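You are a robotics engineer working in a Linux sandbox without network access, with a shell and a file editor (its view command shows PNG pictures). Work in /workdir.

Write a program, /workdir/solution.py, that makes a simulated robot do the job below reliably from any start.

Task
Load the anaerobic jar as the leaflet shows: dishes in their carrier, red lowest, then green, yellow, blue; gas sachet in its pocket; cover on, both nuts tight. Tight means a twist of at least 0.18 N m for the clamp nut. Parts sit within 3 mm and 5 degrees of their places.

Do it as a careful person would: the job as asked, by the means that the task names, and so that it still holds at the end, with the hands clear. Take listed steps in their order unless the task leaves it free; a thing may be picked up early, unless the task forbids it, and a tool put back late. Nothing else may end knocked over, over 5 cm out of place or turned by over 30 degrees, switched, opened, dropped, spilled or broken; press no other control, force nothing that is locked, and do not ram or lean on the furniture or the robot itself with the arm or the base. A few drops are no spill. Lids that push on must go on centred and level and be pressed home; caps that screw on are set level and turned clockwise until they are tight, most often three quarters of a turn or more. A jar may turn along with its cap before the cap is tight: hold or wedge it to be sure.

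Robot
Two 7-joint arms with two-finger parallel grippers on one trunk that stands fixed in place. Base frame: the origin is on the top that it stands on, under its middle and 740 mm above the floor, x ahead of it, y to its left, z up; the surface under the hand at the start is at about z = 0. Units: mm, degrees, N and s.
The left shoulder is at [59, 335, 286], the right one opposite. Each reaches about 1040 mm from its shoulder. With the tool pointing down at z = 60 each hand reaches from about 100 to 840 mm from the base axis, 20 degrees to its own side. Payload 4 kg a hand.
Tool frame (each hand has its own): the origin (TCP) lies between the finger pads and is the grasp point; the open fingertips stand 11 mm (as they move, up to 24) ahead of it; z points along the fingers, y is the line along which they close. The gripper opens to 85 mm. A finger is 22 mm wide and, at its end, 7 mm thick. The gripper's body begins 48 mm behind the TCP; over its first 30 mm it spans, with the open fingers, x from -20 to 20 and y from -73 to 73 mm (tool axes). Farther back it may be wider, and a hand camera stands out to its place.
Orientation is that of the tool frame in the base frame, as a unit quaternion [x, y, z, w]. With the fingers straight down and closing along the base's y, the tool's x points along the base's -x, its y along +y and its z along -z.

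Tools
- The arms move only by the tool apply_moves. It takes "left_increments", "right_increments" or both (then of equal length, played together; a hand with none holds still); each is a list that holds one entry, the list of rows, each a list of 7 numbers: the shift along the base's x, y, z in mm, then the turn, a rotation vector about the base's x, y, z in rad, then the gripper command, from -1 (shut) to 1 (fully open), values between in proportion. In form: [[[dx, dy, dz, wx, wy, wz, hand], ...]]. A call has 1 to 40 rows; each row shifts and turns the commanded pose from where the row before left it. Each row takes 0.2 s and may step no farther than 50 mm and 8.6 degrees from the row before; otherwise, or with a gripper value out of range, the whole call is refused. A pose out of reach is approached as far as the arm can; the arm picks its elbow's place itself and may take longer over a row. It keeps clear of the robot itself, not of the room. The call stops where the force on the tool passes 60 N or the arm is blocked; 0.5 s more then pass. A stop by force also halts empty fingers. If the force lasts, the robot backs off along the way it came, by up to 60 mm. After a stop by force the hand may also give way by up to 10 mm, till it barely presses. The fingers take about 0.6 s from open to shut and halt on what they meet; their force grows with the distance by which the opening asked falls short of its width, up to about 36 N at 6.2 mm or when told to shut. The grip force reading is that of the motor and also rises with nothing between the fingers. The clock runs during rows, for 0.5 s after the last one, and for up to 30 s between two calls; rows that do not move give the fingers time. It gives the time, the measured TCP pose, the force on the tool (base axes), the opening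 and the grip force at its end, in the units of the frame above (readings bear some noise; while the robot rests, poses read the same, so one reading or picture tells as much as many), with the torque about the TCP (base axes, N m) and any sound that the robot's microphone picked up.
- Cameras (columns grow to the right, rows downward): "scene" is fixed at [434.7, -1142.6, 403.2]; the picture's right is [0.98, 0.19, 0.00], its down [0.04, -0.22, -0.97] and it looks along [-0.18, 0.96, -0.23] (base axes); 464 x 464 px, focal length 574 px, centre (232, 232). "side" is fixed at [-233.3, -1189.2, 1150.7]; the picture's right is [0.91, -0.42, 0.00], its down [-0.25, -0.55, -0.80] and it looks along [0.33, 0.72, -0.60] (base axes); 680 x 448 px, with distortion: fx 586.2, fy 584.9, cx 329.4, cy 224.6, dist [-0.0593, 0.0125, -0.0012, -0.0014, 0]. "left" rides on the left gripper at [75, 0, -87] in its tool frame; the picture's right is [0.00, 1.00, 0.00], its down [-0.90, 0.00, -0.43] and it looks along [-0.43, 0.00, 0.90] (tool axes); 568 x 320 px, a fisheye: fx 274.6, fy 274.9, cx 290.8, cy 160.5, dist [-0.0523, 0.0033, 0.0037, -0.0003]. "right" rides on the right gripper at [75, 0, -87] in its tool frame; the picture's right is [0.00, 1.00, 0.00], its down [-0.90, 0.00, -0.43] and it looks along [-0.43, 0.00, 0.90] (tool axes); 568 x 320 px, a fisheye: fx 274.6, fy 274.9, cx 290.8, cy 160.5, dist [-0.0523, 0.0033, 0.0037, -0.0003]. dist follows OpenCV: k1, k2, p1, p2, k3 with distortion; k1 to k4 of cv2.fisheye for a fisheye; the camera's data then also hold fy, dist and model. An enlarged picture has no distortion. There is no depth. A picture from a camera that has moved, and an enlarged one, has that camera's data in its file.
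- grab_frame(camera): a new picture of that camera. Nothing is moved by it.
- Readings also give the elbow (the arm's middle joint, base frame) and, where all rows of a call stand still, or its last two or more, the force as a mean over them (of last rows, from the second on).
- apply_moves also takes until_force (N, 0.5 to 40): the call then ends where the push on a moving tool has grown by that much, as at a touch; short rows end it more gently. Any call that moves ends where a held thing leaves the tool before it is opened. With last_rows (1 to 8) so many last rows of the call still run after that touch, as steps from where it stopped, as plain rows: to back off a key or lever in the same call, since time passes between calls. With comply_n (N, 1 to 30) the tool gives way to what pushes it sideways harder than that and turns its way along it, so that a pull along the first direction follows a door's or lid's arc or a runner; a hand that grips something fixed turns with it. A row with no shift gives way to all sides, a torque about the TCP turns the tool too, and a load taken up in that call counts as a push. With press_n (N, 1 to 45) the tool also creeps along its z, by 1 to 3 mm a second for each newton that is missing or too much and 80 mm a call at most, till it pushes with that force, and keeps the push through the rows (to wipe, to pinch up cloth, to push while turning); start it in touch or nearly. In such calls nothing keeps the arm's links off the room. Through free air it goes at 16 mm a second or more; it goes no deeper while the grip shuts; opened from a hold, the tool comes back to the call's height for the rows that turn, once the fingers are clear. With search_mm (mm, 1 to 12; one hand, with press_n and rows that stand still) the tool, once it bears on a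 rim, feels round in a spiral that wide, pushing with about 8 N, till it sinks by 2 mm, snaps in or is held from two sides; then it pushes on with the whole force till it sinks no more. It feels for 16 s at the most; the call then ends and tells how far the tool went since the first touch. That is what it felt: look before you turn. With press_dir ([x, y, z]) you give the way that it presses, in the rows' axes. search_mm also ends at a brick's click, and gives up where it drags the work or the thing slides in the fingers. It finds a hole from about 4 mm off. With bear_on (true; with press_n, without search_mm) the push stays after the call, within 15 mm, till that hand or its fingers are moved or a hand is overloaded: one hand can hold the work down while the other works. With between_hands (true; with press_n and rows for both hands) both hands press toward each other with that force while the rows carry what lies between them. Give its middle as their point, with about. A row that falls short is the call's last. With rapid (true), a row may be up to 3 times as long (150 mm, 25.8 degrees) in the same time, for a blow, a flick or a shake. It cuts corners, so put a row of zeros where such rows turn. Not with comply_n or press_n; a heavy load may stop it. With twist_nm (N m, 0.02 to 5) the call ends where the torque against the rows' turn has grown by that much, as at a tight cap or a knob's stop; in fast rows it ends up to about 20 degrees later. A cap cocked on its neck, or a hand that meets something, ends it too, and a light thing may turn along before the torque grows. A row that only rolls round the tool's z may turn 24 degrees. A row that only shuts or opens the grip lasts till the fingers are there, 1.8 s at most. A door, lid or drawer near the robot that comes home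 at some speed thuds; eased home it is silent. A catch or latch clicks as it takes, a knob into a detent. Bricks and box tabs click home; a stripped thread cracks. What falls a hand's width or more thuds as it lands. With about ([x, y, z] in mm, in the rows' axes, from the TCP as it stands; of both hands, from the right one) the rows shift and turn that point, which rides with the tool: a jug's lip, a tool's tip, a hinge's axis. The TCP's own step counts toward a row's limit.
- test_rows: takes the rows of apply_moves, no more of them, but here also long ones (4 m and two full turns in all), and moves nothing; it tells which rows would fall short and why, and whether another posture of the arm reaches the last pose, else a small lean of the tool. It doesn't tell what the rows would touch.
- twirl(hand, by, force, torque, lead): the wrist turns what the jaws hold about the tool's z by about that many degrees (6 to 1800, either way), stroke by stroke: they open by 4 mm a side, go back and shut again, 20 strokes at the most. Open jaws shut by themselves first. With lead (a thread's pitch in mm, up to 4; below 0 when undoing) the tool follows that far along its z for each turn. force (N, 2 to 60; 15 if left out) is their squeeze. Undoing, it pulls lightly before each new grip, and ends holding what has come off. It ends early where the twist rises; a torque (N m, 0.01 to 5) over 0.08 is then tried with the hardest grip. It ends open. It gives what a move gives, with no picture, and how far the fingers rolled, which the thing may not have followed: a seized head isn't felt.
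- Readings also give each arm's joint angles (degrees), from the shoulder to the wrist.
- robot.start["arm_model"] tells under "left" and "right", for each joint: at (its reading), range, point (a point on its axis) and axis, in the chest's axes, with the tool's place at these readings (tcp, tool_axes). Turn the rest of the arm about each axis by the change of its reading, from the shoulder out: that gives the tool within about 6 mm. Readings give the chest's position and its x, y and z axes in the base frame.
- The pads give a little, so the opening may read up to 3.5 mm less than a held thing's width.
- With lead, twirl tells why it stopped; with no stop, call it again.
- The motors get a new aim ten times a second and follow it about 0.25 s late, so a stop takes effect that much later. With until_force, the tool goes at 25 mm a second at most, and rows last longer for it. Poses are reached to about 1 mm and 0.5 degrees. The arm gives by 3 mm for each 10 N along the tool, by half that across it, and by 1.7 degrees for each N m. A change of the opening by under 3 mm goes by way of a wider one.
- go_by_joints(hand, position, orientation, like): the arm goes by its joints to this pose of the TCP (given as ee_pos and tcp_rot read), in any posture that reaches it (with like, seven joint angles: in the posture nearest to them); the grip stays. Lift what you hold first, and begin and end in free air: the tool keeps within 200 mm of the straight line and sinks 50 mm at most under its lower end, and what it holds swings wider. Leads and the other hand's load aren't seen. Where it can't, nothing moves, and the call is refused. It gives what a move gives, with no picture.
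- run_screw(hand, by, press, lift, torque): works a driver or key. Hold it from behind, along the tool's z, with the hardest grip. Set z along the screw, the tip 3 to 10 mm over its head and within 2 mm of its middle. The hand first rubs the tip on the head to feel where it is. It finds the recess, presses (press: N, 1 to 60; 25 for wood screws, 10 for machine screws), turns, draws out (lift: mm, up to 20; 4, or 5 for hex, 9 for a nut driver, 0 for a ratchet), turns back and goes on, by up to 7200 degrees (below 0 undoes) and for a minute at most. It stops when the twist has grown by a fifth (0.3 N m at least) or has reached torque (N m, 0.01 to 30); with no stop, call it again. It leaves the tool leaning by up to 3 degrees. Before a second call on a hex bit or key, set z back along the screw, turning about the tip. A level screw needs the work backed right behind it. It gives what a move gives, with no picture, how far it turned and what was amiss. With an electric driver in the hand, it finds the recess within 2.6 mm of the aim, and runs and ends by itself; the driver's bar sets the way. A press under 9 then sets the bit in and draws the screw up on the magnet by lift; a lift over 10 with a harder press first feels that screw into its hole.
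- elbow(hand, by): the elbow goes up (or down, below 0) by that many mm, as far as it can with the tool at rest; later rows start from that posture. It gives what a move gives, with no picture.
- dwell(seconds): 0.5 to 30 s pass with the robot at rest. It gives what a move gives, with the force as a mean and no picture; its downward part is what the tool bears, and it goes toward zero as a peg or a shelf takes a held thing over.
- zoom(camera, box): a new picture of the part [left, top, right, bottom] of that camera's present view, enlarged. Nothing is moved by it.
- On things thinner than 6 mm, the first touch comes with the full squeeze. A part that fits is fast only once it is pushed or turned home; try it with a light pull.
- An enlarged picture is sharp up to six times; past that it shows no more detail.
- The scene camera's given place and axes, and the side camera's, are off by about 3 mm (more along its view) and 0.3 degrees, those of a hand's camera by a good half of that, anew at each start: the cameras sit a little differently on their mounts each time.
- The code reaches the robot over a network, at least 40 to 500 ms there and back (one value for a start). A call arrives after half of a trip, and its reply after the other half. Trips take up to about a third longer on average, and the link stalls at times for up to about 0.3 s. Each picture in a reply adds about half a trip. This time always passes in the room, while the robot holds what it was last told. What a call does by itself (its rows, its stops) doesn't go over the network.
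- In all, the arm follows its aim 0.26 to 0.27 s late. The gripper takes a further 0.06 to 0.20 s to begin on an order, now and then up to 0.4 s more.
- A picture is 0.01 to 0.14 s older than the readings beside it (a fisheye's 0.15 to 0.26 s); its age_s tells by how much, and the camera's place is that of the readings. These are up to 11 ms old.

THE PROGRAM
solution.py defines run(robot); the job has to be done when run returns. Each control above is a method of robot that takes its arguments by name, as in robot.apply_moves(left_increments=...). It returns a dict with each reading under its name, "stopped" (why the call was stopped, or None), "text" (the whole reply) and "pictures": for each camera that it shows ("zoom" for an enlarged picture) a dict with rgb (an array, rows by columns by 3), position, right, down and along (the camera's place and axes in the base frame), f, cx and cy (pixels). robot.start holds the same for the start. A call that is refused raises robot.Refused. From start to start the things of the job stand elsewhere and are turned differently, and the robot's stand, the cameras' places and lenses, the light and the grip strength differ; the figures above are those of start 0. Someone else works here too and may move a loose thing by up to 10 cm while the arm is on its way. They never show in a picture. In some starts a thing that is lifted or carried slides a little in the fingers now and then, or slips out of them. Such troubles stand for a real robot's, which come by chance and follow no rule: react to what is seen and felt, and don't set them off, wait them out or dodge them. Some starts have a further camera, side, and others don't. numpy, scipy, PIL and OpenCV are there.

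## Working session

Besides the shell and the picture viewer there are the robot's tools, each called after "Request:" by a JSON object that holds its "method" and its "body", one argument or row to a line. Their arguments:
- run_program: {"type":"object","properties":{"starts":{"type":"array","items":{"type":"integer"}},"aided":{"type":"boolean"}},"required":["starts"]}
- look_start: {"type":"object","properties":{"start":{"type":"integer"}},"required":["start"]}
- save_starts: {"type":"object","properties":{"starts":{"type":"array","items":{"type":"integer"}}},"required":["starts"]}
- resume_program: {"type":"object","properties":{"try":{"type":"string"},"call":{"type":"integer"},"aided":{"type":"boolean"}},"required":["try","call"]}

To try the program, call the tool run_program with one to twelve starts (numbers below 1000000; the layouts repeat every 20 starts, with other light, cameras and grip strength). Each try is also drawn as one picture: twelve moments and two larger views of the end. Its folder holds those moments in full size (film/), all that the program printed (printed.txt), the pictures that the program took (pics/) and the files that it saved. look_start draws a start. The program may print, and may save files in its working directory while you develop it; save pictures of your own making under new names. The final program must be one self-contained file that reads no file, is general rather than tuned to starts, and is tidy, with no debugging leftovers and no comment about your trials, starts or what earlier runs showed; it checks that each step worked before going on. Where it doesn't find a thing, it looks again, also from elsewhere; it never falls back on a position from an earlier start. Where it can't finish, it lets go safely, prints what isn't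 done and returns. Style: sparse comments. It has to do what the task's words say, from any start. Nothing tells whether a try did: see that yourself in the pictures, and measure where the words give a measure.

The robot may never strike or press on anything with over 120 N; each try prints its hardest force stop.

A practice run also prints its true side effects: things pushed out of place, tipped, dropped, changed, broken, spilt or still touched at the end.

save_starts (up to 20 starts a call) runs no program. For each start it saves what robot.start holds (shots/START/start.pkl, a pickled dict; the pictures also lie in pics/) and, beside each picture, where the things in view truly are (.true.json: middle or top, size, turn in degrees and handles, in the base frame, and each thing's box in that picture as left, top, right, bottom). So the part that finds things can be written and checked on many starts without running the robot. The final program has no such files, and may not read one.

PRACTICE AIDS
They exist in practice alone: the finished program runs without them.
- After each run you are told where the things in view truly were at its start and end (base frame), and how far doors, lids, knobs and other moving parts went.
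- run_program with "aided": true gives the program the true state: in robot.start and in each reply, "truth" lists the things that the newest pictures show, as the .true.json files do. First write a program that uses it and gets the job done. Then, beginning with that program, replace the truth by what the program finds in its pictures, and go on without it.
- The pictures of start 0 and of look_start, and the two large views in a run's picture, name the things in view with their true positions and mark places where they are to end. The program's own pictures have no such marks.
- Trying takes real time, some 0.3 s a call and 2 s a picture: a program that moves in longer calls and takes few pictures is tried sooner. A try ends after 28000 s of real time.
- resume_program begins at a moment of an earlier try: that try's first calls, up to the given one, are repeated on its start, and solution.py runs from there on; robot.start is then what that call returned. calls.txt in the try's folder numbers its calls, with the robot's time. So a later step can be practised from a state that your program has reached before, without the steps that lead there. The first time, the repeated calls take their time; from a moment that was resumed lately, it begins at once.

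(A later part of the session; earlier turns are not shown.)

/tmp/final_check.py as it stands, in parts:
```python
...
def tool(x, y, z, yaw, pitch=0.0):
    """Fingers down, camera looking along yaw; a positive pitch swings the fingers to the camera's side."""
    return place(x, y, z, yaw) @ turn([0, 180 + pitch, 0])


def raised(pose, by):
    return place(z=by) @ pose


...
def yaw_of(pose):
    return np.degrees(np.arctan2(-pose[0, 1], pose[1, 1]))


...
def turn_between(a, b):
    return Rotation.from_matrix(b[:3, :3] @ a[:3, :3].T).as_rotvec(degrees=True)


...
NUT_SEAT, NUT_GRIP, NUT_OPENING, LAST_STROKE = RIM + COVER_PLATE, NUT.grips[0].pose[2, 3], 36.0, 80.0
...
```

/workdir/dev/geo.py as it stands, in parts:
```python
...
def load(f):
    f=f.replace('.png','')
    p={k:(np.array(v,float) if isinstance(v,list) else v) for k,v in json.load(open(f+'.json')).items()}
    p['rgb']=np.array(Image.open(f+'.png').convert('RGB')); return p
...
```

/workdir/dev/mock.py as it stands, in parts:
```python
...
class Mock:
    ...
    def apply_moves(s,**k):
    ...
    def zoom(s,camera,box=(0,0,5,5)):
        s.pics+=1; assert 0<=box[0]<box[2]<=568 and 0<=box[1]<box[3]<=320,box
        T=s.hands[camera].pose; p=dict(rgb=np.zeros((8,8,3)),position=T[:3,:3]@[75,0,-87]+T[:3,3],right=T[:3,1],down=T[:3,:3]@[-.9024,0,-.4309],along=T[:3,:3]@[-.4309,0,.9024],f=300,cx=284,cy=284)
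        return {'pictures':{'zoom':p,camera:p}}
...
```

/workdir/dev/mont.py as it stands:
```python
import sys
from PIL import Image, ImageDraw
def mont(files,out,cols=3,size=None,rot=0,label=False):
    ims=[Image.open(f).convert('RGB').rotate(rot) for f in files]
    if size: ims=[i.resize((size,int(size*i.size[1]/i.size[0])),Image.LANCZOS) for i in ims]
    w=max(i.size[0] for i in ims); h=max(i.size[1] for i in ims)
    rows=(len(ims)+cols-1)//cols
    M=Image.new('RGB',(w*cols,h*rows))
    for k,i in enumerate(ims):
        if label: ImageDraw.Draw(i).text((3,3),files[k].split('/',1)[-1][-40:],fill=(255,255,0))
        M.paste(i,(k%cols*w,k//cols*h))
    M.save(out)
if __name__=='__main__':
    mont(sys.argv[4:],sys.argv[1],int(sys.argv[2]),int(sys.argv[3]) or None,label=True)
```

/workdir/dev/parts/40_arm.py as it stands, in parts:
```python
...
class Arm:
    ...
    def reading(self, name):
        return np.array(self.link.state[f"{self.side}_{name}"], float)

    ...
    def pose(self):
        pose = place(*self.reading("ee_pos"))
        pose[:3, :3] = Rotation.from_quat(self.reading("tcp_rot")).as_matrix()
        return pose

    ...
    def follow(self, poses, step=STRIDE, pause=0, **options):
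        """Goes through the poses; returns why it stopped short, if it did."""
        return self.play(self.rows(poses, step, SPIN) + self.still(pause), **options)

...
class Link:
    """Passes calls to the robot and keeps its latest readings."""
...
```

```bash
cd /workdir; cat dev/devrun.py; cat dev/parts/40_arm.py; nproc
```

```text
KEPT=[]
def keep(view,part,pose,share):
    import pickle
    KEPT.append(dict(index=view.index,name=part.name,mount=view.mount.copy(),tool=view.tool,prior=part.pose,pose=pose,share=share,clear=np.packbits(view.clear),held=isinstance(part.holder,Arm),holder=getattr(part.holder,'name',None)))
    pickle.dump(KEPT,open('kept.pkl','wb'))
    for t in note.link.reply.get('truth') or []:
        if part.name.split()[-1] in t['name'] and 'leaflet' not in t['name'] and np.linalg.norm(np.subtract(t['centre'],carry(pose,[0,0,part.kind.height/2])))<12:
            note('    truth',t['centre'],t['yaw'],t['tilt'],t['foot_top_z'])
_run=run
def run(robot):
    import sys,traceback
    out=sys.stdout; sys.stdout=open('log.txt','w',buffering=1); np.set_printoptions(suppress=True,linewidth=200)
    try: _run(robot)
    except Exception: traceback.print_exc(file=sys.stdout)
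    sys.stdout=out
    for l in open('log.txt'):
        if not l.startswith('['): print(l.rstrip()[:160])
# ---------------------------------------------------------------- arms

FULL_OPENING, STRIDE, SPIN = 85.0, 45.0, 8.4
ELBOW_OUT = 440.0


class Arm:
    def __init__(self, link, side):
        self.link, self.side = link, side
        self.outward = 1 if side == "left" else -1
        model = link.reply["arm_model"][side]
        joints = np.array(model["point"]) + link.reply["chest position"]
        self.shoulder = np.array([*joints[0, :2], joints[1, 2]])
        self.upper = np.linalg.norm(joints[3] - self.shoulder)
        self.fore = np.linalg.norm(joints[5] - joints[3])
        self.hand = np.linalg.norm(np.subtract(model["tcp"], model["point"][5]))
        self.mount = np.zeros(6)
        self.grip = 1.0
        self.first_view = View(link.reply["pictures"][side], self.mount, self.pose, self.opening)
        self.rest = tool(280, 400 * self.outward, 400, 180)
        self.calibrated = False

    def reading(self, name):
        return np.array(self.link.state[f"{self.side}_{name}"], float)

    @property
    def pose(self):
        pose = place(*self.reading("ee_pos"))
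        pose[:3, :3] = Rotation.from_quat(self.reading("tcp_rot")).as_matrix()
        return pose

    @property
    def opening(self):
        return float(self.reading("width"))

    @property
    def is_resting(self):
        return np.linalg.norm(self.pose[:3, 3] - self.rest[:3, 3]) < 20

    @property
    def twist(self):
        """The torque against a clockwise turn."""
        return float(self.reading("wrist_torque")[2])

    def posture(self, pose):
        """With the elbow up: the elbow and wrist points; the angles of shoulder, elbow, wrist and roll."""
        axis = pose[:3, 2]
        wrist = pose[:3, 3] - self.hand * axis
        dx, dy, dz = wrist - self.shoulder
        out = np.hypot(dx, dy) + 1e-9
        cosine = (out ** 2 + dz ** 2 - self.upper ** 2 - self.fore ** 2) / (2 * self.upper * self.fore)
        bend = np.arccos(np.clip(cosine, -1, 1))
        lean = np.arctan2(out, dz) - np.arctan2(self.fore * np.sin(bend), self.upper + self.fore * np.cos(bend))
        elbow = self.shoulder + self.upper * np.array([np.sin(lean) * dx / out, np.sin(lean) * dy / out, np.cos(lean)])
        fore = unit(wrist - elbow)
        across = np.array([-dy, dx, 0.0]) / out
        hinge = np.cross(fore, axis)
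        hinge = hinge * np.sign(hinge @ across) + 0.05 * across
        roll = np.arctan2(hinge @ pose[:3, 0], -hinge @ pose[:3, 1])
        flex = np.arccos(np.clip(fore @ axis, -1, 1))
        return elbow, wrist, *np.degrees([lean, bend, flex, roll])

    def skeleton(self, pose):
        """Points along the middle of the arm and the hand, and out to the camera."""
        elbow, wrist = self.posture(pose)[:2]
        palm, camera = carry(pose, [(0, 0, -70), (60, 0, -110)])
        joints = [camera, palm, wrist, elbow, self.shoulder]
        return np.vstack([np.linspace(a, b, 8) for a, b in zip(joints, joints[1:])])

    def gap(self, way, other):
        """How near the middles of the two arms come while this one goes that way."""
        return cKDTree(other.skeleton(other.pose)).query(np.vstack([self.skeleton(pose) for pose in way]))[0].min()

    def roll(self, pose):
        return self.posture(pose)[-1]

    def leeway(self, pose):
        """From 0 (too near to the other hand at rest) to 1."""
        points = carry(pose, [(0, 0, -100), (0, 0, -self.hand)])[:, :2]
        return ramp(np.linalg.norm(points - self.rest[:2, 3] * [1, -1], axis=1).min(), 195, 250)

    def reach(self, pose):
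        """From 0 (out of reach) to 1 (all joints well inside their ranges)."""
        _, wrist, _, bend, flex, roll = self.posture(pose)
        out = wrist[:2] - self.shoulder[:2]
        bearing = np.degrees(np.arctan2(out[1], out[0])) * self.outward
        return float(min(ramp(bend, 143.5, 137), ramp(bend, 18, 40), ramp(flex, 114, 102), ramp(abs(roll), 170, 115),
                         ramp(np.linalg.norm(out), 150, 220), ramp(bearing, -125, -105), ramp(bearing, 75, 50),
                         self.leeway(pose)))

    def poise(self, pose):
        """For a steep pose, from 0 (the wrist would flip, or the elbow swing out towards the room) to 1."""
        elbow, wrist = self.posture(pose)[:2]
        across = unit(np.cross([0, 0, 1], wrist - self.shoulder))
        inward = np.cross(unit(wrist - elbow), pose[:3, 2]) @ across
        return min(ramp(inward, 0.2, 0.5), ramp(pose[:3, 2] @ across * self.outward, -0.3, 0.0))

    def flexion(self, pose):
        """From 0 (hand and forearm in line, where the wrist flips) to 1."""
        return ramp(self.posture(pose)[-2], 14, 32)

    def drawn_in(self, pose):
        """The pose brought in towards the shoulder, clear of the far side of the bench."""
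        out = pose[:2, 3] - self.shoulder[:2]
        return place(*(-unit(out) * max(0.0, np.linalg.norm(out) - 420))) @ pose

    def sweep(self, start, end):
        """Poses from start to end round the arm's base, the wrist rolling the way that it can."""
        ends = []
        for pose in (start, end):
            x, y = pose[:2, 3] - self.shoulder[:2]
            lean = Rotation.from_matrix((inverse(tool(0, 0, 0, yaw_of(pose))) @ pose)[:3, :3]).as_rotvec(degrees=True)
            bearing = np.degrees(np.arctan2(y, x))
            roll = self.roll(pose)
            roll += wrap(yaw_of(pose) - bearing + 180 - roll)
            ends.append(np.array([np.hypot(x, y), bearing, pose[2, 3], roll + bearing - 180, *lean]))
        change = ends[1] - ends[0]
        length = np.linalg.norm([change[0], np.radians(change[1]) * max(ends[0][0], ends[1][0]), change[2]])
        count = int(max(length / STRIDE, np.linalg.norm(change[3:]) / SPIN) * 1.05) + 1
        poses = []
        for out, bearing, z, yaw, *lean in np.linspace(*ends, count + 1):
            x, y = self.shoulder[:2] + out * np.array([np.cos(np.radians(bearing)), np.sin(np.radians(bearing))])
            poses.append(tool(x, y, z, yaw) @ turn(lean))
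        return poses

    def rows(self, poses, step, spin):
        """Rows through the poses, slowing down at the ends and at corners."""
        poses = [self.pose, *poses]
        legs = [np.r_[b[:3, 3] - a[:3, 3], turn_between(a, b)] for a, b in zip(poses, poses[1:])]
        legs = [leg for leg in legs if np.abs(leg).max() > 0.02] or [np.zeros(6)]
        rows = []
        for before, leg, after in zip([None, *legs], legs, [*legs[1:], None]):
            size = max(np.linalg.norm(leg[:3]) / step, np.linalg.norm(leg[3:]) / spin)
            shares = np.ones(max(1, int(np.ceil(size))))
            if np.linalg.norm(leg[:3]) > 12 < step:
                if before is None or unit(before[:3]) @ unit(leg[:3]) < 0.7:
                    shares = np.r_[0.4, shares]
                if after is None or unit(after[:3]) @ unit(leg[:3]) < 0.7:
                    shares = np.r_[shares, 0.5, 0.2]
            rows += [np.r_[leg[:3], np.radians(leg[3:])] * share for share in shares / shares.sum()]
        return [[*map(float, row), self.grip] for row in rows]

    def still(self, count):
        return [[0.0] * 6 + [self.grip]] * count

    def play(self, rows, **options):
        for first in range(0, len(rows), 40):
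            reply = self.link.call("apply_moves", **{f"{self.side}_increments": [rows[first:first + 40]]}, **options)
            if reply["stopped"]:
                return reply["stopped"]
        return None

    def follow(self, poses, step=STRIDE, pause=0, **options):
        """Goes through the poses; returns why it stopped short, if it did."""
        return self.play(self.rows(poses, step, SPIN) + self.still(pause), **options)

    def can_follow(self, poses):
        rows = self.rows(poses[::-(len(poses) // 20 + 1)][::-1], 1e4, 1e4)
        return "every row is in reach" in self.link.call("test_rows", **{f"{self.side}_increments": [rows]})

    def settle(self, pose, within=0.5, tries=4):
        for _ in range(tries):
            off = pose[:3, 3] - self.pose[:3, 3]
            if np.linalg.norm(off * [1, 1, 0.5]) < within and np.linalg.norm(turn_between(self.pose, pose)) < 0.3:
                return
            self.follow([pose], step=10)

    def ask_opening(self, opening):
        self.grip = float(np.clip(2 * opening / FULL_OPENING - 1, -1, 1))

    def set_opening(self, opening):
        self.ask_opening(opening)
        self.play(self.still(1))

    def spin(self, by, step, sink=0.0, **options):
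        """Rolls the upright tool clockwise by so many degrees; returns why it stopped short, if it did."""
        count = max(1, int(np.ceil(abs(by) / step)))
        return self.play([[0.0, 0.0, -sink / count, 0.0, 0.0, -float(np.radians(by)) / count, self.grip]] * count, **options)

    def raise_elbow(self, slack):
        """Brings the elbow back up if it has swung aside, where it might meet the room."""
        off = self.reading("elbow") - self.posture(self.pose)[0]
        too_far_out = self.outward * self.reading("elbow")[1] > ELBOW_OUT - 55 and self.outward * off[1] > 40
        if (np.linalg.norm(off) > slack or too_far_out) and abs(self.roll(self.pose)) < 135:
            self.link.call("elbow", hand=self.side, by=200)
            note("   elbow", self.side, off, "->", self.reading("elbow") - self.posture(self.pose)[0], "roll", self.roll(self.pose))  #dev

    def safe_count(self, way):
        """How many poses may pass before the elbow is checked; an upright upper arm swings aside fast."""
        out = self.outward * (self.reading("elbow") - self.posture(self.pose)[0])[1]
        for count, pose in enumerate(way[:14]):
            elbow, _, lean = self.posture(pose)[:3]
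            out += 24 if lean < 12 or is_steep(pose) else 8
            if count >= 3 and (out + self.outward * elbow[1] > ELBOW_OUT or (count >= 6 and is_steep(pose))):
                return count
        return 14

    def unwind(self):
        """Goes to the rest pose by the joints, into the posture with the elbow up."""
        _, _, lean, bend, flex, roll = self.posture(self.rest)
        self.link.call("go_by_joints", hand=self.side, position=self.rest[:3, 3].tolist(),
                       orientation=Rotation.from_matrix(self.rest[:3, :3]).as_quat().tolist(),
                       like=[0.0, float(lean), 0.0, float(bend), 0.0, float(flex), float(-self.outward * roll)])


class Link:
    """Passes calls to the robot and keeps its latest readings."""

    def __init__(self, robot):
        self.robot, self.reply, self.state = robot, robot.start, dict(robot.start)
        note.link = self  #dev

    def call(self, name, **arguments):
        try:
            self.reply = getattr(self.robot, name)(**arguments)
        except self.robot.Refused as refusal:
            raise Trouble(f"{name} was refused: {refusal}") from None
        self.state.update(self.reply)
        self.count = getattr(self, "count", 0) + 1  #dev
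        self.shots = getattr(self, "shots", 0) + (name in ("zoom", "grab_frame"))  #dev
        if self.reply.get("stopped"): note("   STOP", name, self.reply["stopped"][:110])  #dev
        for k in self.reply:  #dev
            if "sound" in k or "heard" in k: note("   SOUND", k, self.reply[k])  #dev
        return self.reply


2
```

```bash
cd /workdir/runs/038_start108; python3 /workdir/dev/mont.py /tmp/m.png 3 520 pics/{587,591,604,608,611,615}_zoom.png; ls film; python3 - <<'E'
import json
for p in (587,591,604,487,494,505): print(p,json.load(open(f'pics/{p:03d}_zoom.json')))
E
```

```text
00_0s.png
01_55s.png
02_93s.png
03_150s.png
04_237s.png
05_366s.png
06_504s.png
07_692s.png
08_856s.png
09_1058s.png
10_1237s.png
11_1515s.png
587 {'position': [300.4, 14.3, 285.9], 'right': [0.6722, -0.7404, 0.0026], 'down': [-0.6683, -0.6054, 0.4324], 'along': [-0.3185, -0.2924, -0.9017], 'f': 1319.7, 'cx': 299.7, 'cy': 833.7, 'age_s': 0.222}
591 {'position': [218.0, 12.1, 277.7], 'right': [0.083, 0.9966, 0.0007], 'down': [0.8997, -0.0753, 0.4301], 'along': [0.4287, -0.0351, -0.9028], 'f': 1529.8, 'cx': 307.2, 'cy': 8.3, 'age_s': 0.223}
604 {'position': [323.8, -62.0, 285.6], 'right': [-0.9069, -0.4213, -0.0037], 'down': [-0.3828, 0.8202, 0.4252], 'along': [-0.1761, 0.3871, -0.9051], 'f': 1572.3, 'cx': 294.4, 'cy': 196.8, 'age_s': 0.212}
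487 {'position': [308.5, 158.4, 284.6], 'right': [-0.9774, -0.2112, 0.0052], 'down': [-0.1885, 0.8831, 0.4296], 'along': [-0.0953, 0.419, -0.903], 'f': 1322.8, 'cx': 282.5, 'cy': 834.2, 'age_s': 0.246}
494 {'position': [308.2, 244.7, 276.5], 'right': [0.9985, -0.0538, 0.0063], 'down': [-0.0513, -0.9032, 0.426], 'along': [-0.0172, -0.4257, -0.9047], 'f': 1536.1, 'cx': 282.3, 'cy': 31.7, 'age_s': 0.246}
505 {'position': [237.7, 137.5, 286.3], 'right': [-0.4371, 0.8994, 0.0059], 'down': [0.8159, 0.3937, 0.4235], 'along': [0.3785, 0.1899, -0.9059], 'f': 1574.5, 'cx': 288.5, 'cy': 208.9, 'age_s': 0.234}
```

View /tmp/m.png

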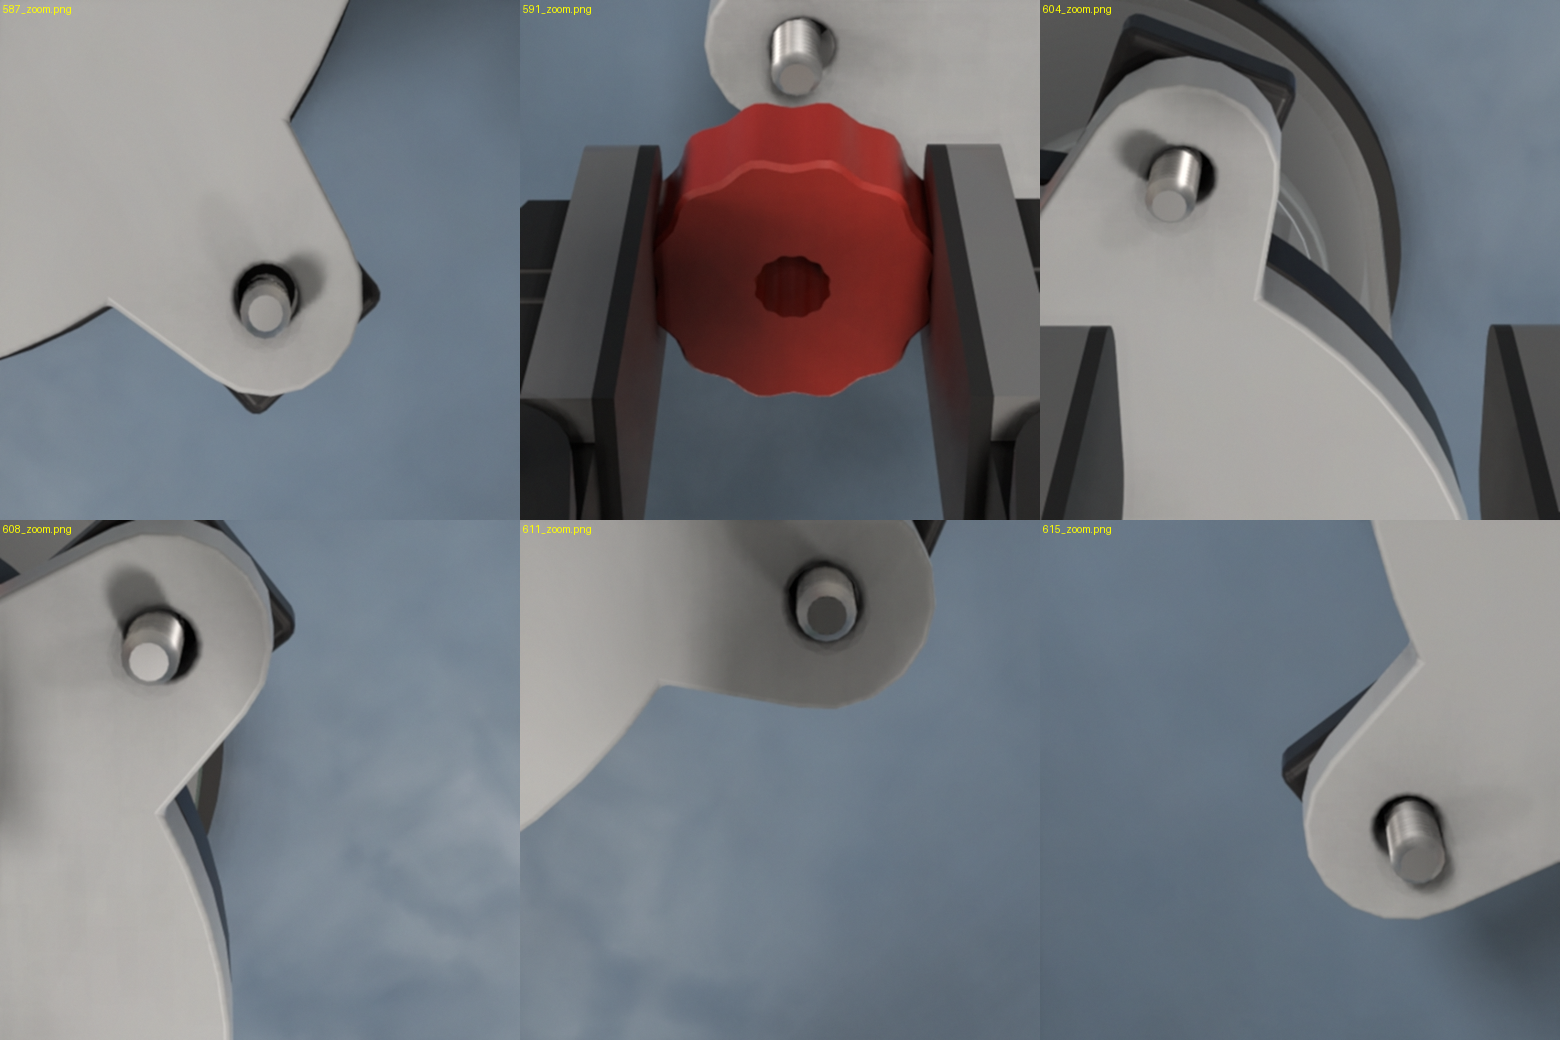

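```bash
cd /workdir/runs/038_start108; python3 /workdir/dev/mont.py /tmp/m.png 4 380 pics/{622,625,628,685,689,693,696,759,762,765,780,783}_zoom.png
cat > /workdir/solution.py <<'E'
import numpy as np
def show(tag, r):
    print(tag, {k: r[k] for k in r if k in ('time','stopped') or any(s in k for s in ('ee_pos','ft_force','torque','width','sound','heard'))})
    for t in r.get('truth') or []:
        if any(s in t['name'] for s in ('nut','jar','dish')) and 'leaflet' not in t['name']:
            print('     ', t['name'], t['centre'], t.get('yaw'), t.get('tilt'))
def run(robot):
    print(robot.start['text'][:1500])
    show('start', robot.start)
    s = robot.start
    side = 'left' if s['left_ee_pos'][2] < 250 else 'right'
    show('scene', robot.grab_frame(camera='scene'))
    show('hand', robot.grab_frame(camera=side))
    robot.zoom(camera=side, box=[190,120,390,320])
    g = 2*34/85-1
    r = robot.apply_moves(**{side+'_increments': [[[0,0,0,0,0,0,g]]]}); show('open', r); print(r['text'][:800])
    show('scene', robot.grab_frame(camera='scene'))
    robot.zoom(camera=side, box=[190,120,390,320])
    r = robot.apply_moves(**{side+'_increments': [[[0,0,7,0,0,0,g]]*3]}, until_force=6); show('up', r); print(r['text'][:800])
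    show('scene', robot.grab_frame(camera='scene'))
    robot.zoom(camera=side, box=[190,120,390,320])
E
```

```text
(no output)
```

View /tmp/m.png

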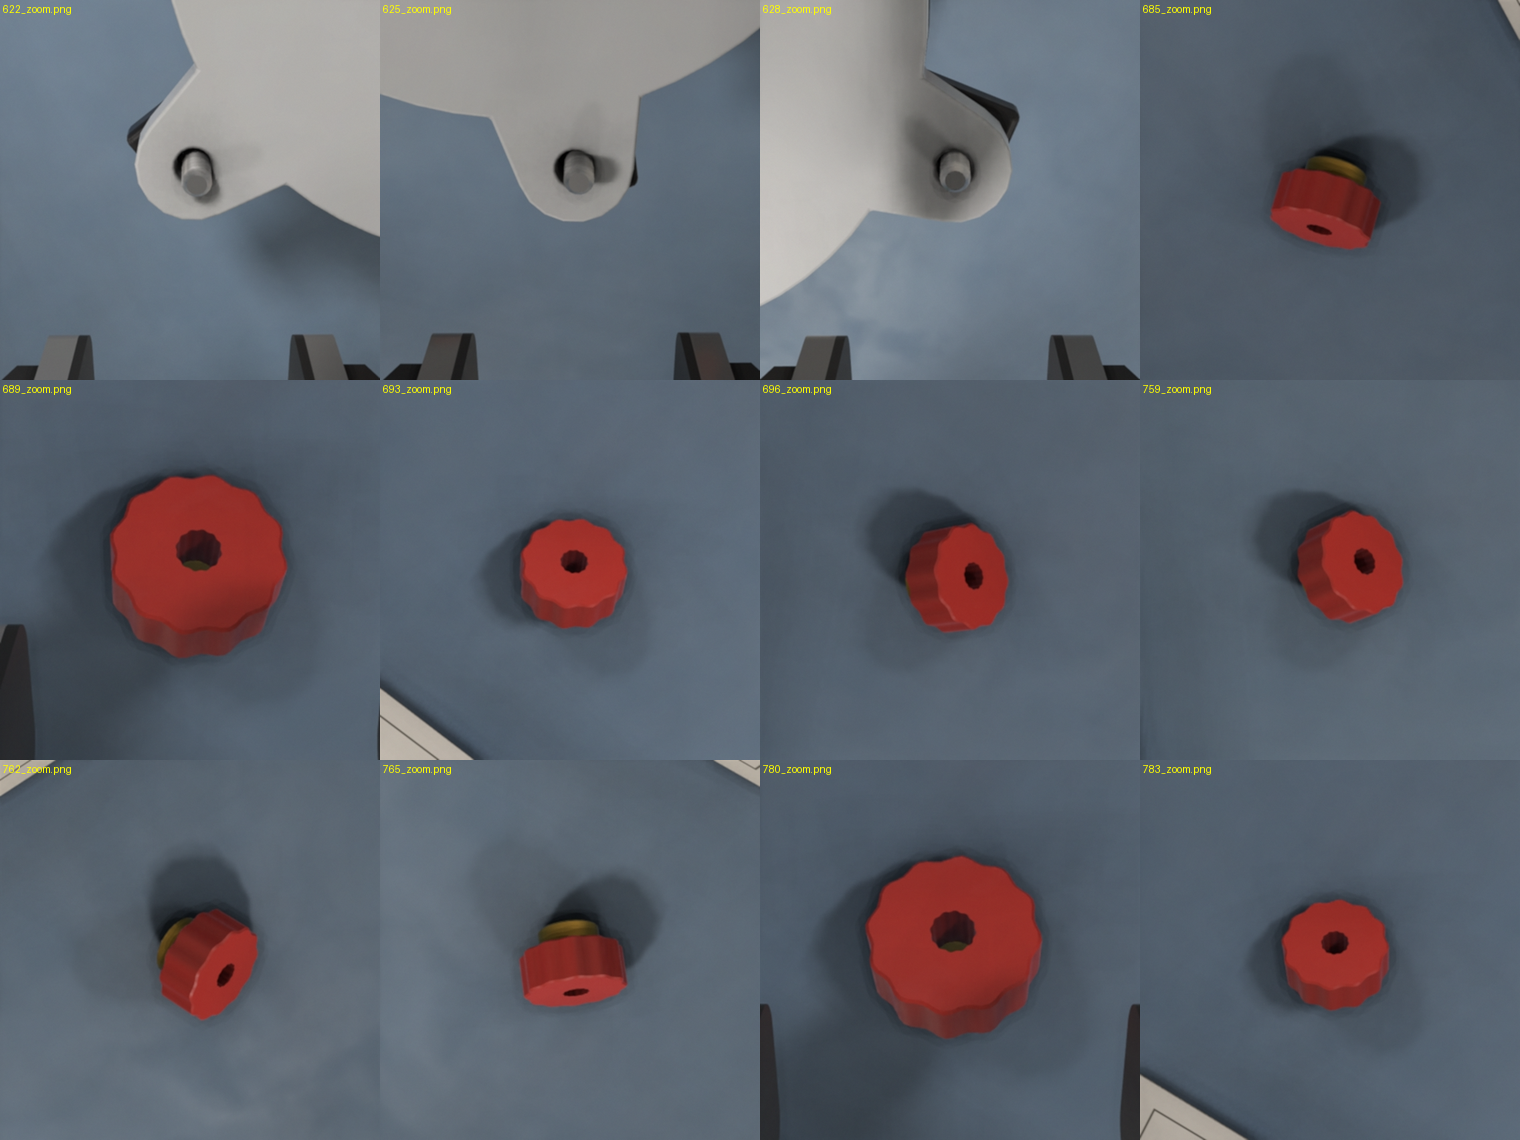

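Request:
{"method": "resume_program", "body": {
  "try": "038_start108",
  "call": 546,
  "aided": true
}}

```text
start 108: the program ran to its end; ended at 887 s after 9 calls; force stops 0; side effects: none; picture: runs/039_start108/film.png
truly, at the start (base frame, mm): anaerobic jar middle [300.0, 86.0, 69.0], turned -93.0 degrees; dish carrier middle [467.0, 100.0, 50.0], turned -48.0 degrees; culture dish middle [305.0, 292.0, 8.0], turned 2.0 degrees; culture dish middle [101.0, 8.0, 8.0], turned -153.0 degrees; culture dish middle [166.0, 308.0, 8.0], turned 153.0 degrees; culture dish middle [206.0, -60.0, 8.0], turned -78.0 degrees; gas sachet middle [182.0, -232.0, 53.0], turned -122.0 degrees; jar cover middle [394.0, -191.0, 18.0], turned 59.0 degrees; clamp nut middle [185.0, 219.0, 9.0], turned -126.0 degrees; clamp nut middle [117.0, -82.0, 9.0], turned -166.0 degrees; jar leaflet middle [662.0, 60.0, 133.0], turned -88.0 degrees
truly, at the end (base frame, mm): anaerobic jar middle [303.0, 92.0, 69.0], turned -87.0 degrees; dish carrier middle [294.0, 93.0, 62.0], turned -91.0 degrees; culture dish middle [291.0, 90.0, 22.0], turned -88.0 degrees; culture dish middle [292.0, 93.0, 37.0], turned -86.0 degrees; culture dish middle [288.0, 92.0, 53.0], turned -103.0 degrees; culture dish middle [308.0, 133.0, 37.0], turned -40.0 degrees; gas sachet middle [344.0, 93.0, 56.0], turned 93.0 degrees; jar cover middle [303.0, 92.0, 136.0], turned 93.0 degrees; clamp nut middle [350.0, -307.0, 12.0], turned 83.0 degrees; clamp nut middle [299.0, 175.0, 136.0], turned -179.0 degrees; sachet stand middle [182.0, -232.0, 15.0], turned -122.0 degrees; jar leaflet middle [662.0, 60.0, 133.0], turned -88.0 degrees; float bell middle [320.0, -410.0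, 18.0], turned -90.0 degrees
w a turn about the tool's z of: [120.0, -360.0]
chest position: [0.1, 0.2, 285.6]
chest axes: [[1.0, 0.0, 0.0], [0.0, 1.0, 0.
scene {'stopped': None}
      anaerobic jar [303.0, 92.0, 69.0] -87.0 0
      dish carrier [294.0, 93.0, 62.0] -91.0 8
      culture dish [291.0, 90.0, 22.0] -88.0 8
      culture dish [292.0, 93.0, 37.0] -86.0 8
      culture dish [288.0, 92.0, 53.0] -103.0 8
      culture dish [308.0, 133.0, 37.0] -40.0 83
      jar cover [303.0, 92.0, 136.0] 93.0 0
      clamp nut [353.0, -286.0, 13.0] 83.0 90
      clamp nut [299.0, 175.0, 136.0] -179.0 0
up {'stopped': None, 'time': 886.1, 'left_ee_pos': [280.8, 400.8, 400.7], 'left_ft_force': [0.3, -0.4, 0.2], 'left_wrist_torque': [-0.03, -0.01, 0.03], 'left_width': 36.0, 'right_ee_pos': [291.5, 5.1, 185.2], 'right_ft_force': [-0.9, 0.0, 0.3], 'right_wrist_torque': [-0.01, 0.01, 0.02], 'right_width': 33.9}
      anaerobic jar [303.0, 92.0, 69.0] -87.0 0
      dish carrier [294.0, 93.0, 62.0] -91.0 8
      culture dish [291.0, 90.0, 22.0] -88.0 8
      culture dish [292.0, 93.0, 37.0] -86.0 8
      culture dish [288.0, 92.0, 53.0] -103.0 8
      culture dish [308.0, 133.0, 37.0] -40.0 83
      jar cover [303.0, 92.0, 136.0] 93.0 0
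      clamp nut [350.0, -307.0, 12.0] 83.0 90
      clamp nut [299.0, 175.0, 136.0] -179.0 0
time: 886.1
left_ee_pos: [280.8, 400.8, 400.7]
left_tcp_rot: [1.0, 0.0, -0.001, 0.0]
left_ft_force: [0.3, -0.4, 0.2]
left_wrist_torque: [-0.03, -0.01, 0.03]
left_width: 36.0
left_grasp_force: 0.1
left_joint angles: [14.4, -13.3, 23.5, 99.7, 5.3, 92.6, 8.8]
left_elbow: [-30.6, 359.4, 697.7]
right_ee_pos: [291.5, 5.1, 185.2]
right_tcp_rot: [0.844, -0.537, 0.003, 0.004]
right_ft_force: [-0.9, 0.0, 0.3]
right_wrist_torque: [-0.01, 0.01, 0.02]
right_width: 33.9
right_grasp_force: 0.1
right_joint angles: [92.3, 27.6, 52.6, 105.4, -24.7, 59.8, -94.9]
right_elbow: [58.9, -130.6, 655.5]
right joints allow a turn about the tool's z of: [120.0, -360.0]
chest position: [0.1, 0.2, 285.6]
chest axes: [[1.0, 0.0, 0.0], [0.0, 1.0, 0.0], [0.0, 0.0, 1.0]]
scene {'stopped': None}
      anaerobic jar [303.0, 92.0, 69.0] -87.0 0
      dish carrier [294.0, 93.0, 62.0] -91.0 8
      culture dish [291.0, 90.0, 22.0] -88.0 8
      culture dish [292.0, 93.0, 37.0] -86.0 8
      culture dish [288.0, 92.0, 53.0] -103.0 8
      culture dish [308.0, 133.0, 37.0] -40.0 83
      jar cover [303.0, 92.0, 136.0] 93.0 0
      clamp nut [350.0, -307.0, 12.0] 83.0 90
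      clamp nut [299.0, 175.0, 136.0] -179.0 0
```

```bash
cd /workdir; cp dev/final_v1.py solution.py; cd runs/039_start108; head -75 printed.txt | cut -c1-400; ls pics; python3 /workdir/dev/mont.py /tmp/m.png 3 520 pics/*_zoom.png
```

```text
time: 881.5
left_ee_pos: [280.8, 400.8, 400.7]
left_tcp_rot: [1.0, 0.0, -0.001, 0.0]
left_ft_force: [0.2, 0.7, 0.9]
left_wrist_torque: [0.01, 0.01, -0.01]
left_width: 36.0
left_grasp_force: 0.1
left_joint angles: [14.4, -13.3, 23.5, 99.7, 5.3, 92.6, 8.8]
left_elbow: [-30.6, 359.4, 697.7]
right_ee_pos: [291.3, 5.0, 163.9]
right_tcp_rot: [0.843, -0.538, -0.001, 0.001]
right_ft_force: [0.5, -0.2, -0.4]
right_wrist_torque: [0.02, 0.01, -0.01]
right_width: 23.4
right_grasp_force: 24.3
right_joint angles: [91.0, 29.2, 51.3, 107.7, -27.3, 56.3, -92.7]
right_elbow: [63.9, -120.3, 653.1]
right joints allow a turn about the tool's z of: [120.0, -360.0]
chest position: [0.1, 0.2, 285.6]
chest axes: [[1.0, 0.0, 0.0], [0.0, 1.0, 0.0], [0.0, 0.0, 1.0]]
start {'stopped': None, 'time': 881.5, 'left_ee_pos': [280.8, 400.8, 400.7], 'left_ft_force': [0.2, 0.7, 0.9], 'left_wrist_torque': [0.01, 0.01, -0.01], 'left_width': 36.0, 'right_ee_pos': [291.3, 5.0, 163.9], 'right_ft_force': [0.5, -0.2, -0.4], 'right_wrist_torque': [0.02, 0.01, -0.01], 'right_width': 23.4}
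      anaerobic jar [303.0, 92.0, 69.0] -87.0 0
      dish carrier [294.0, 93.0, 62.0] -91.0 8
      culture dish [291.0, 90.0, 22.0] -88.0 8
      culture dish [292.0, 93.0, 37.0] -86.0 8
      culture dish [288.0, 92.0, 53.0] -103.0 8
      culture dish [308.0, 133.0, 37.0] -40.0 83
      jar cover [303.0, 92.0, 137.0] 93.0 0
      clamp nut [289.0, 10.0, 192.0] 25.0 42
      clamp nut [299.0, 175.0, 136.0] -179.0 0
scene {'stopped': None}
      anaerobic jar [303.0, 92.0, 69.0] -87.0 0
      dish carrier [294.0, 93.0, 62.0] -91.0 8
      culture dish [291.0, 90.0, 22.0] -88.0 8
      culture dish [292.0, 93.0, 37.0] -86.0 8
      culture dish [288.0, 92.0, 53.0] -103.0 8
      culture dish [308.0, 133.0, 37.0] -40.0 83
      jar cover [303.0, 92.0, 137.0] 93.0 0
      clamp nut [289.0, 10.0, 192.0] 25.0 42
      clamp nut [299.0, 175.0, 136.0] -179.0 0
hand {'stopped': None}
      anaerobic jar [303.0, 92.0, 69.0] -87.0 0
      dish carrier [294.0, 93.0, 62.0] -91.0 8
      culture dish [291.0, 90.0, 22.0] -88.0 8
      culture dish [292.0, 93.0, 37.0] -86.0 8
      culture dish [288.0, 92.0, 53.0] -103.0 8
      culture dish [308.0, 133.0, 37.0] -40.0 83
      jar cover [303.0, 92.0, 137.0] 93.0 0
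      clamp nut [289.0, 10.0, 192.0] 25.0 42
      clamp nut [299.0, 175.0, 136.0] -179.0 0
open {'stopped': None, 'time': 884.0, 'left_ee_pos': [280.8, 400.9, 400.7], 'left_ft_force': [0.1, 0.3, -0.2], 'left_wrist_torque': [-0.03, -0.01, 0.01], 'left_width': 36.0, 'right_ee_pos': [291.4, 5.2, 163.8], 'right_ft_force': [0.7, 0.4, -1.0], 'right_wrist_torque': [0.0, 0.0, -0.05], 'right_width': 33.9, 'heard': 'thud'}
      anaerobic jar [303.0, 92.0, 69.0] -87.0 0
      dish carrier [294.0, 93.0, 62.0] -91.0 8
      culture dish [291.0, 90.0, 22.0] -88.0 8
      culture dish [292.0, 93.0, 37.0] -86.0 8
      culture dish [288.0, 92.0, 53.0] -103.0 8
      culture dish [308.0, 133.0, 37.0] -40.0 83
      jar cover [303.0, 92.0, 136.0] 93.0 0
      clamp nut [355.0, -249.0, 14.0] -95.0 89
      clamp nut [299.0, 175.0, 136.0] -179.0 0
time: 884.0
left_ee_pos: [280.8, 400.9, 400.7]
left_tcp_rot: [1.0, 0.0, -0.001, 0.0]
left_ft_force: [0.1, 0.3, -0.2]
left_mean force: [0.12, 0.08, -0.05]
left_wrist_torque: [-0.03, -0.01, 0.01]
left_width: 36.0
left_grasp_force: 0.0
left_joint angles: [14.4, -13.3, 23.5, 99.7, 5.3, 92.6, 8.8]
left_elbow: [-30.6, 359.4, 697.7]
right_ee_pos: [291.4, 5.2, 163.8]
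right_tcp_rot: [0.843, -0.537, 0.003, 0.004]
right_ft_force: [0.7, 0.4, -1.0]
right_mean force: [0.1, -0.01, -0.08]
right_wrist_torque: [0.0, 0.0, -0.05]
602_scene.json
602_scene.png
603_right.json
603_right.png
604_zoom.json
604_zoom.png
606_scene.json
606_scene.png
607_zoom.json
607_zoom.png
609_scene.json
609_scene.png
610_zoom.json
610_zoom.png
```

View /tmp/m.png

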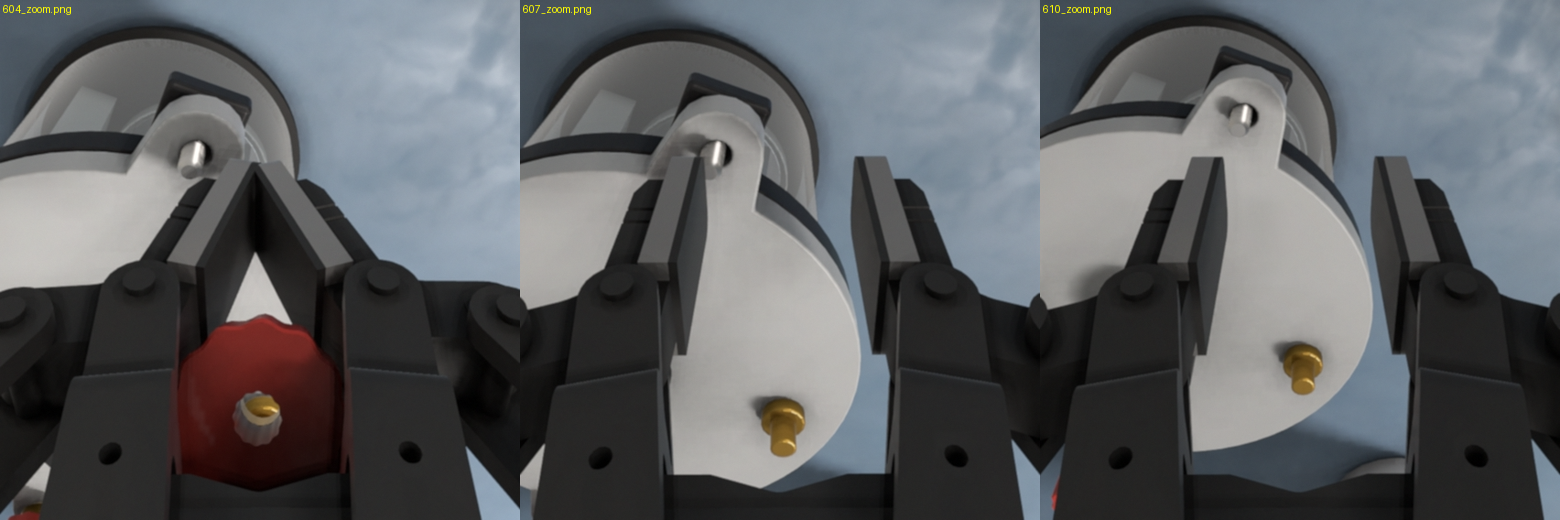

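```bash
cd /workdir; sed -n 1,75p dev/parts/50_plan.py; sed -n 1,94p dev/parts/10_base.py | grep -v '^\s*$' | head -90; grep -h "lower\|first stroke\|left first nut\|left second nut" runs/03[3-7]*/log.txt | grep -A4 -B4 "first stroke" | tail -60 | cut -c1-200
```

```text
# ---------------------------------------------------------------- planning

CRUISE, ARMS_APART = 150.0, 115.0


class Scene:
    """What stands where, and which poses of the hands keep clear of it."""

    def __init__(self, arms):
        self.arms = arms
        self.jar, self.carrier = Part("jar", JAR), Part("carrier", CARRIER)
        self.sachet, self.stand = Part("sachet", SACHET, FLAT_SACHET), Part("sachet stand", STAND)
        self.cover = Part("cover", COVER)
        self.dishes = [Part(f"{colour} dish", *dish_kinds(colour)) for colour in TINTS]
        self.nuts = [Part(name, NUT, NUT_ON_SIDE, NUT_ON_HEAD) for name in ("first nut", "second nut")]
        self.parts = [self.jar, self.cover, *self.dishes, *self.nuts, self.carrier, self.stand, self.sachet]
        self.sachet.holder, self.sachet.offset, self.sachet.lost = self.stand, place(z=SACHET_FOOT), False
        self.surroundings = np.zeros((0, 3))
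        heights = [TRAY + DISH_HEIGHT * k for k in range(len(self.dishes))]
        upright = [grip for grip in NUT.grips if grip.pitch == 0]
        self.berths = {berth.part: berth for berth in (
            *[Berth(dish, self.carrier, [place(z=z)], DISH_GRIPS[:2], 65 - z, 5) for dish, z in zip(self.dishes, heights)],
            Berth(self.carrier, self.jar, [place(0, SEAT_Y, JAR_FLOOR)], CARRIER.grips[:10], 7, 6),
            Berth(self.sachet, self.jar, [place(0, POCKET_Y, JAR_FLOOR)], SACHET.grips, 53, 8),
            Berth(self.cover, self.jar, [place(z=RIM)], COVER.grips, STUD_TOP - RIM, 12),
            *[Berth(nut, self.jar, [place(x, 0, NUT_SEAT) for x, _ in STUDS], upright, STUD_TOP - NUT_SEAT, 3)
              for nut in self.nuts])}

    def free_seats(self, part):
        berth = self.berths[part]
        taken = [nut.offset for nut in self.nuts if nut.seated and nut is not part]
        return [seat for seat in berth.seats if all(apart(seat, offset) > 20 for offset in taken)]

    def goals(self, part):
        return [self.berths[part].receiver.pose @ seat for seat in self.free_seats(part)]

    def perches(self, part):
        """The holders and seats that the part may have fallen into."""
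        if not part.handled:
            return []
        seats = [(self.berths[part].receiver, raised(seat, 5 * (part in self.nuts))) for seat in self.free_seats(part)]
        return seats + [(self.stand, place(z=SACHET_FOOT))] * (part is self.sachet)

    def riders(self, part):
        return [other for other in self.parts if other.holder is part]

    def placed(self):
        """The parts that stand somewhere known and are in no hand."""
        return [part for part in self.parts if part.root().holder is None and part.root().offset is not None]

    def note_place(self, part, pose):
        if part.holder in (self.stand, self.carrier) and (part.holder.lost or part is self.sachet):
            part.holder.seen_at(place(*pose[:2, 3], part.holder.pose[2, 3], yaw_of(pose)))
        part.seen_at(pose)

    def signs(self, part):
        """The ways that the part may look from afar with what lies on it, and how far that is raised."""
        if part is self.stand:
            return [(STAND.signs + SACHET.signs[:len(self.riders(part))], 0.0)]
        tops = [other for other in self.riders(part) if other is self.cover or other in self.dishes]
        return [(tops[-1].kind.signs, tops[-1].offset[2, 3])] if tops else [(kind.signs, 0.0) for kind in part.guises]

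    def held_by(self, arm):
        return next((part for part in self.parts if part.holder is arm), None)

    def shape(self, part):
        """The edges that the part shows as things stand."""
        if part is self.carrier and self.riders(part):
            top = self.riders(part)[-1]

            def edges(eye):
                own = past_stack(carrier_edges(eye), top.offset[2, 3] + 12, eye)
                return np.vstack([own, moved_edges(top.kind.edges, top.offset, eye)]) if top.seated else own
            return edges
        if part is self.jar and self.cover.holder is part:
"""Loads the anaerobic jar: dishes into the carrier, carrier and sachet into the jar, cover, nuts.
Units are mm, degrees and N. Poses are 4 x 4 matrices; a part's origin is the middle of its foot.
"""
import contextlib
import copy
import functools
import itertools
import cv2
import numpy as np
from scipy import ndimage
from scipy.spatial import cKDTree
from scipy.spatial.transform import Rotation
class Trouble(Exception):
    """A step did not work and may be tried again."""
class Cramped(Trouble):
    """No pose of the hands is left for a step."""
def place(x=0.0, y=0.0, z=0.0, yaw=0.0):
    c, s = np.cos(np.radians(yaw)), np.sin(np.radians(yaw))
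    return np.array([[c, -s, 0, x], [s, c, 0, y], [0, 0, 1, z], [0, 0, 0, 1.0]])
def turn(vector):
    pose = np.eye(4)
    pose[:3, :3] = Rotation.from_rotvec(vector, degrees=True).as_matrix()
    return pose
def tool(x, y, z, yaw, pitch=0.0):
    """Fingers down, camera looking along yaw; a positive pitch swings the fingers to the camera's side."""
    return place(x, y, z, yaw) @ turn([0, 180 + pitch, 0])
def raised(pose, by):
    return place(z=by) @ pose
def at_height(pose, z):
    return raised(pose, z - pose[2, 3])
def carry(pose, points):
    return np.asarray(points, float) @ pose[:3, :3].T + pose[:3, 3]
def inverse(pose):
    return np.linalg.inv(pose)
def yaw_of(pose):
    return np.degrees(np.arctan2(-pose[0, 1], pose[1, 1]))
def tilt_of(pose):  #dev
    return np.degrees(np.arccos(np.clip(pose[2, 2], -1, 1)))  #dev
def is_steep(pose):
    """Whether a pose of the tool leans by more than 30 degrees."""
    return pose[2, 2] > -np.cos(np.radians(30))
def wrap(angle, period=360.0):
    return (angle + period / 2) % period - period / 2
def turn_between(a, b):
    return Rotation.from_matrix(b[:3, :3] @ a[:3, :3].T).as_rotvec(degrees=True)
def apart(a, b):
    return float(np.linalg.norm(a[:2, 3] - b[:2, 3]))
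def unit(v):
    return v / (np.linalg.norm(v, axis=-1, keepdims=True) + 1e-12)
def ramp(value, low, high):
    return np.clip((value - low) / (high - low), 0.0, 1.0)
def note(*words):  #dev
    link = getattr(note, "link", None)  #dev
    text = " ".join(str(np.round(np.r_[w[:3, 3], yaw_of(w), min(tilt_of(w), 180 - tilt_of(w))], 2).tolist()) if getattr(w, "shape", 0) == (4, 4)  #dev
                    else str(np.round(w, 2).tolist()) if isinstance(w, (np.ndarray, float)) else str(w) for w in words)  #dev
    print(f"[{getattr(link, 'count', 0)} {link.state['time']:.0f}s]" if link else "", text)  #dev
[526 811s]   lower 19.0 off [-0.12, 0.15, 19.22] [-0.07, 0.09, -0.2] [0.1, 0.0, -0.3] 25.9
[531 816s]   lower 13.5 off [0.18, -0.45, 14.22] [0.02, 0.17, -0.2] [-1.3, 0.2, -0.5] 25.9
[532 818s]   lower 5.0 off [0.88, -0.05, 9.42] [0.13, -0.33, -0.2] [0.0, -0.3, -0.3] 25.9
[532 818s] left first nut 9.42
[533 825s] first stroke [360.3, 74.57, 133.92, 4.67, 0.3] [-0.8, -0.4, -0.1] [0.04, -0.01, 0.01]
[626 1024s]   lower 19.0 off [-1.19, -0.1, 18.78] [-0.05, 0.0, -0.12] [0.1, 0.3, -0.6] 26.3
[627 1025s]   lower 13.5 off [0.01, -0.3, 13.58] [-0.05, 0.0, -0.12] [0.2, -0.4, -0.8] 26.3
[628 1027s]   lower 5.0 off [1.21, -0.5, 6.88] [0.08, 0.1, 0.01] [0.8, -0.1, 0.6] 26.3
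[628 1027s] left second nut 6.88
[629 1034s] first stroke [524.12, 64.29, 133.29, 85.37, 0.42] [4.5, 1.4, 2.3] [-0.01, 0.06, 0.04]
[162 220s]   lower 8 off [-0.24, 0.22, 8.82] [-0.03, -0.03, -0.18] [0.2, -0.3, 0.4] 55.6
[163 222s]   lower 2.5 off [0.96, -1.08, 3.02] [-0.03, -0.03, -0.18] [-0.4, -0.1, 0.1] 55.6
[164 224s]   lower -6 off [-0.54, -0.58, 0.22] [0.09, -0.04, 0.33] [-0.7, -0.1, 1.1] 55.6
[184 253s]   lower 70.0 off [1.02, 0.22, 70.89] [-0.12, 0.12, -0.04] [0.4, 0.5, 0.1] 56.3
--
[532 767s]   lower 19.0 off [-0.11, -0.36, 19.79] [-0.05, 0.05, 0.21] [-0.6, 0.3, 0.2] 24.5
[537 772s]   lower 13.5 off [-0.71, 0.34, 12.39] [0.01, -0.04, 0.21] [0.7, 0.0, 0.6] 24.5
[538 773s]   lower 5.0 off [-0.51, 0.34, 7.09] [0.01, -0.04, 0.21] [1.1, -0.9, -3.2] 24.5
[538 773s] left first nut 7.09
[539 780s] first stroke [365.96, -93.3, 133.89, -9.18, 0.24] [-1.1, 0.5, -1.9] [-0.01, 0.02, 0.02]
[619 952s]   lower 19.0 off [-0.66, 0.15, 18.36] [-0.3, -0.06, 0.04] [0.5, 0.4, -0.2] 23.9
[624 956s]   lower 13.5 off [0.24, 0.65, 13.66] [0.41, 0.32, 0.04] [0.2, 1.2, -0.3] 23.9
[625 959s]   lower 5.0 off [0.14, -0.15, 6.76] [-0.23, -0.15, 0.04] [-0.8, -0.5, -0.2] 23.9
[625 959s] left second nut 6.76
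[626 965s] first stroke [530.53, -76.62, 133.66, 3.65, 0.33] [4.2, 0.2, -0.9] [0.01, -0.04, 0.0]
```

```bash
cd /workdir; cat > dev/start_test.py <<'E'
def show(tag, link, arm):
    r = link.reply
    t = {x['name']+str(i): (x['centre'], x.get('yaw'), x.get('tilt')) for i, x in enumerate(r.get('truth') or []) if x['name'] in ('anaerobic jar', 'clamp nut', 'dish carrier')}
    print(tag, r.get('time'), np.round(arm.pose[:3, 3], 1), round(yaw_of(arm.pose), 1), np.round(turn_between(tool(0,0,0,yaw_of(arm.pose)), arm.pose), 2), arm.reading('ft_force'), arm.reading('wrist_torque'), arm.opening, r.get('heard'), (r.get('stopped') or '')[:50])
    print('        ', list(t.values()))
class A(Arm):
    def __init__(self, link, side):
        self.link, self.side, self.grip = link, side, -1.0
def run(robot):
    link = Link(robot); arm = A(link, 'right')
    show('start', link, arm)
    y0 = yaw_of(arm.pose)
    seat = tool(291.3 + DX, 5.0 + DY, NUT_SEAT + NUT_GRIP, y0)
    arm.follow([raised(seat, 5)], step=1.5, until_force=3); show('lower', link, arm)
    left = arm.pose[2, 3] - seat[2, 3]; print('left', left)
    length = 240
    poses = [tool(*seat[:2, 3], seat[2, 3] + left - 1.5 * s, y0 - length * s) for s in np.linspace(0, 1, int(length / 8) + 1)[1:]]
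    if SPLIT:
        for k in range(0, len(poses), SPLIT):
            arm.follow(poses[k:k + SPLIT], twist_nm=0.12); show(f'stroke {k}', link, arm)
    else:
        arm.follow(poses, twist_nm=0.12); show('stroke', link, arm)
    robot.zoom(camera='right', box=[190, 120, 390, 320])
E
cat dev/parts/{10,20,30,40}*.py dev/start_test.py > solution.py; echo "DX,DY,SPLIT=0,0,0" >> solution.py; python3 -c "
import solution as s; print(s.NUT_GRIP, s.NUT_SEAT)"
```

```text
30.096497265594152 127.0
```

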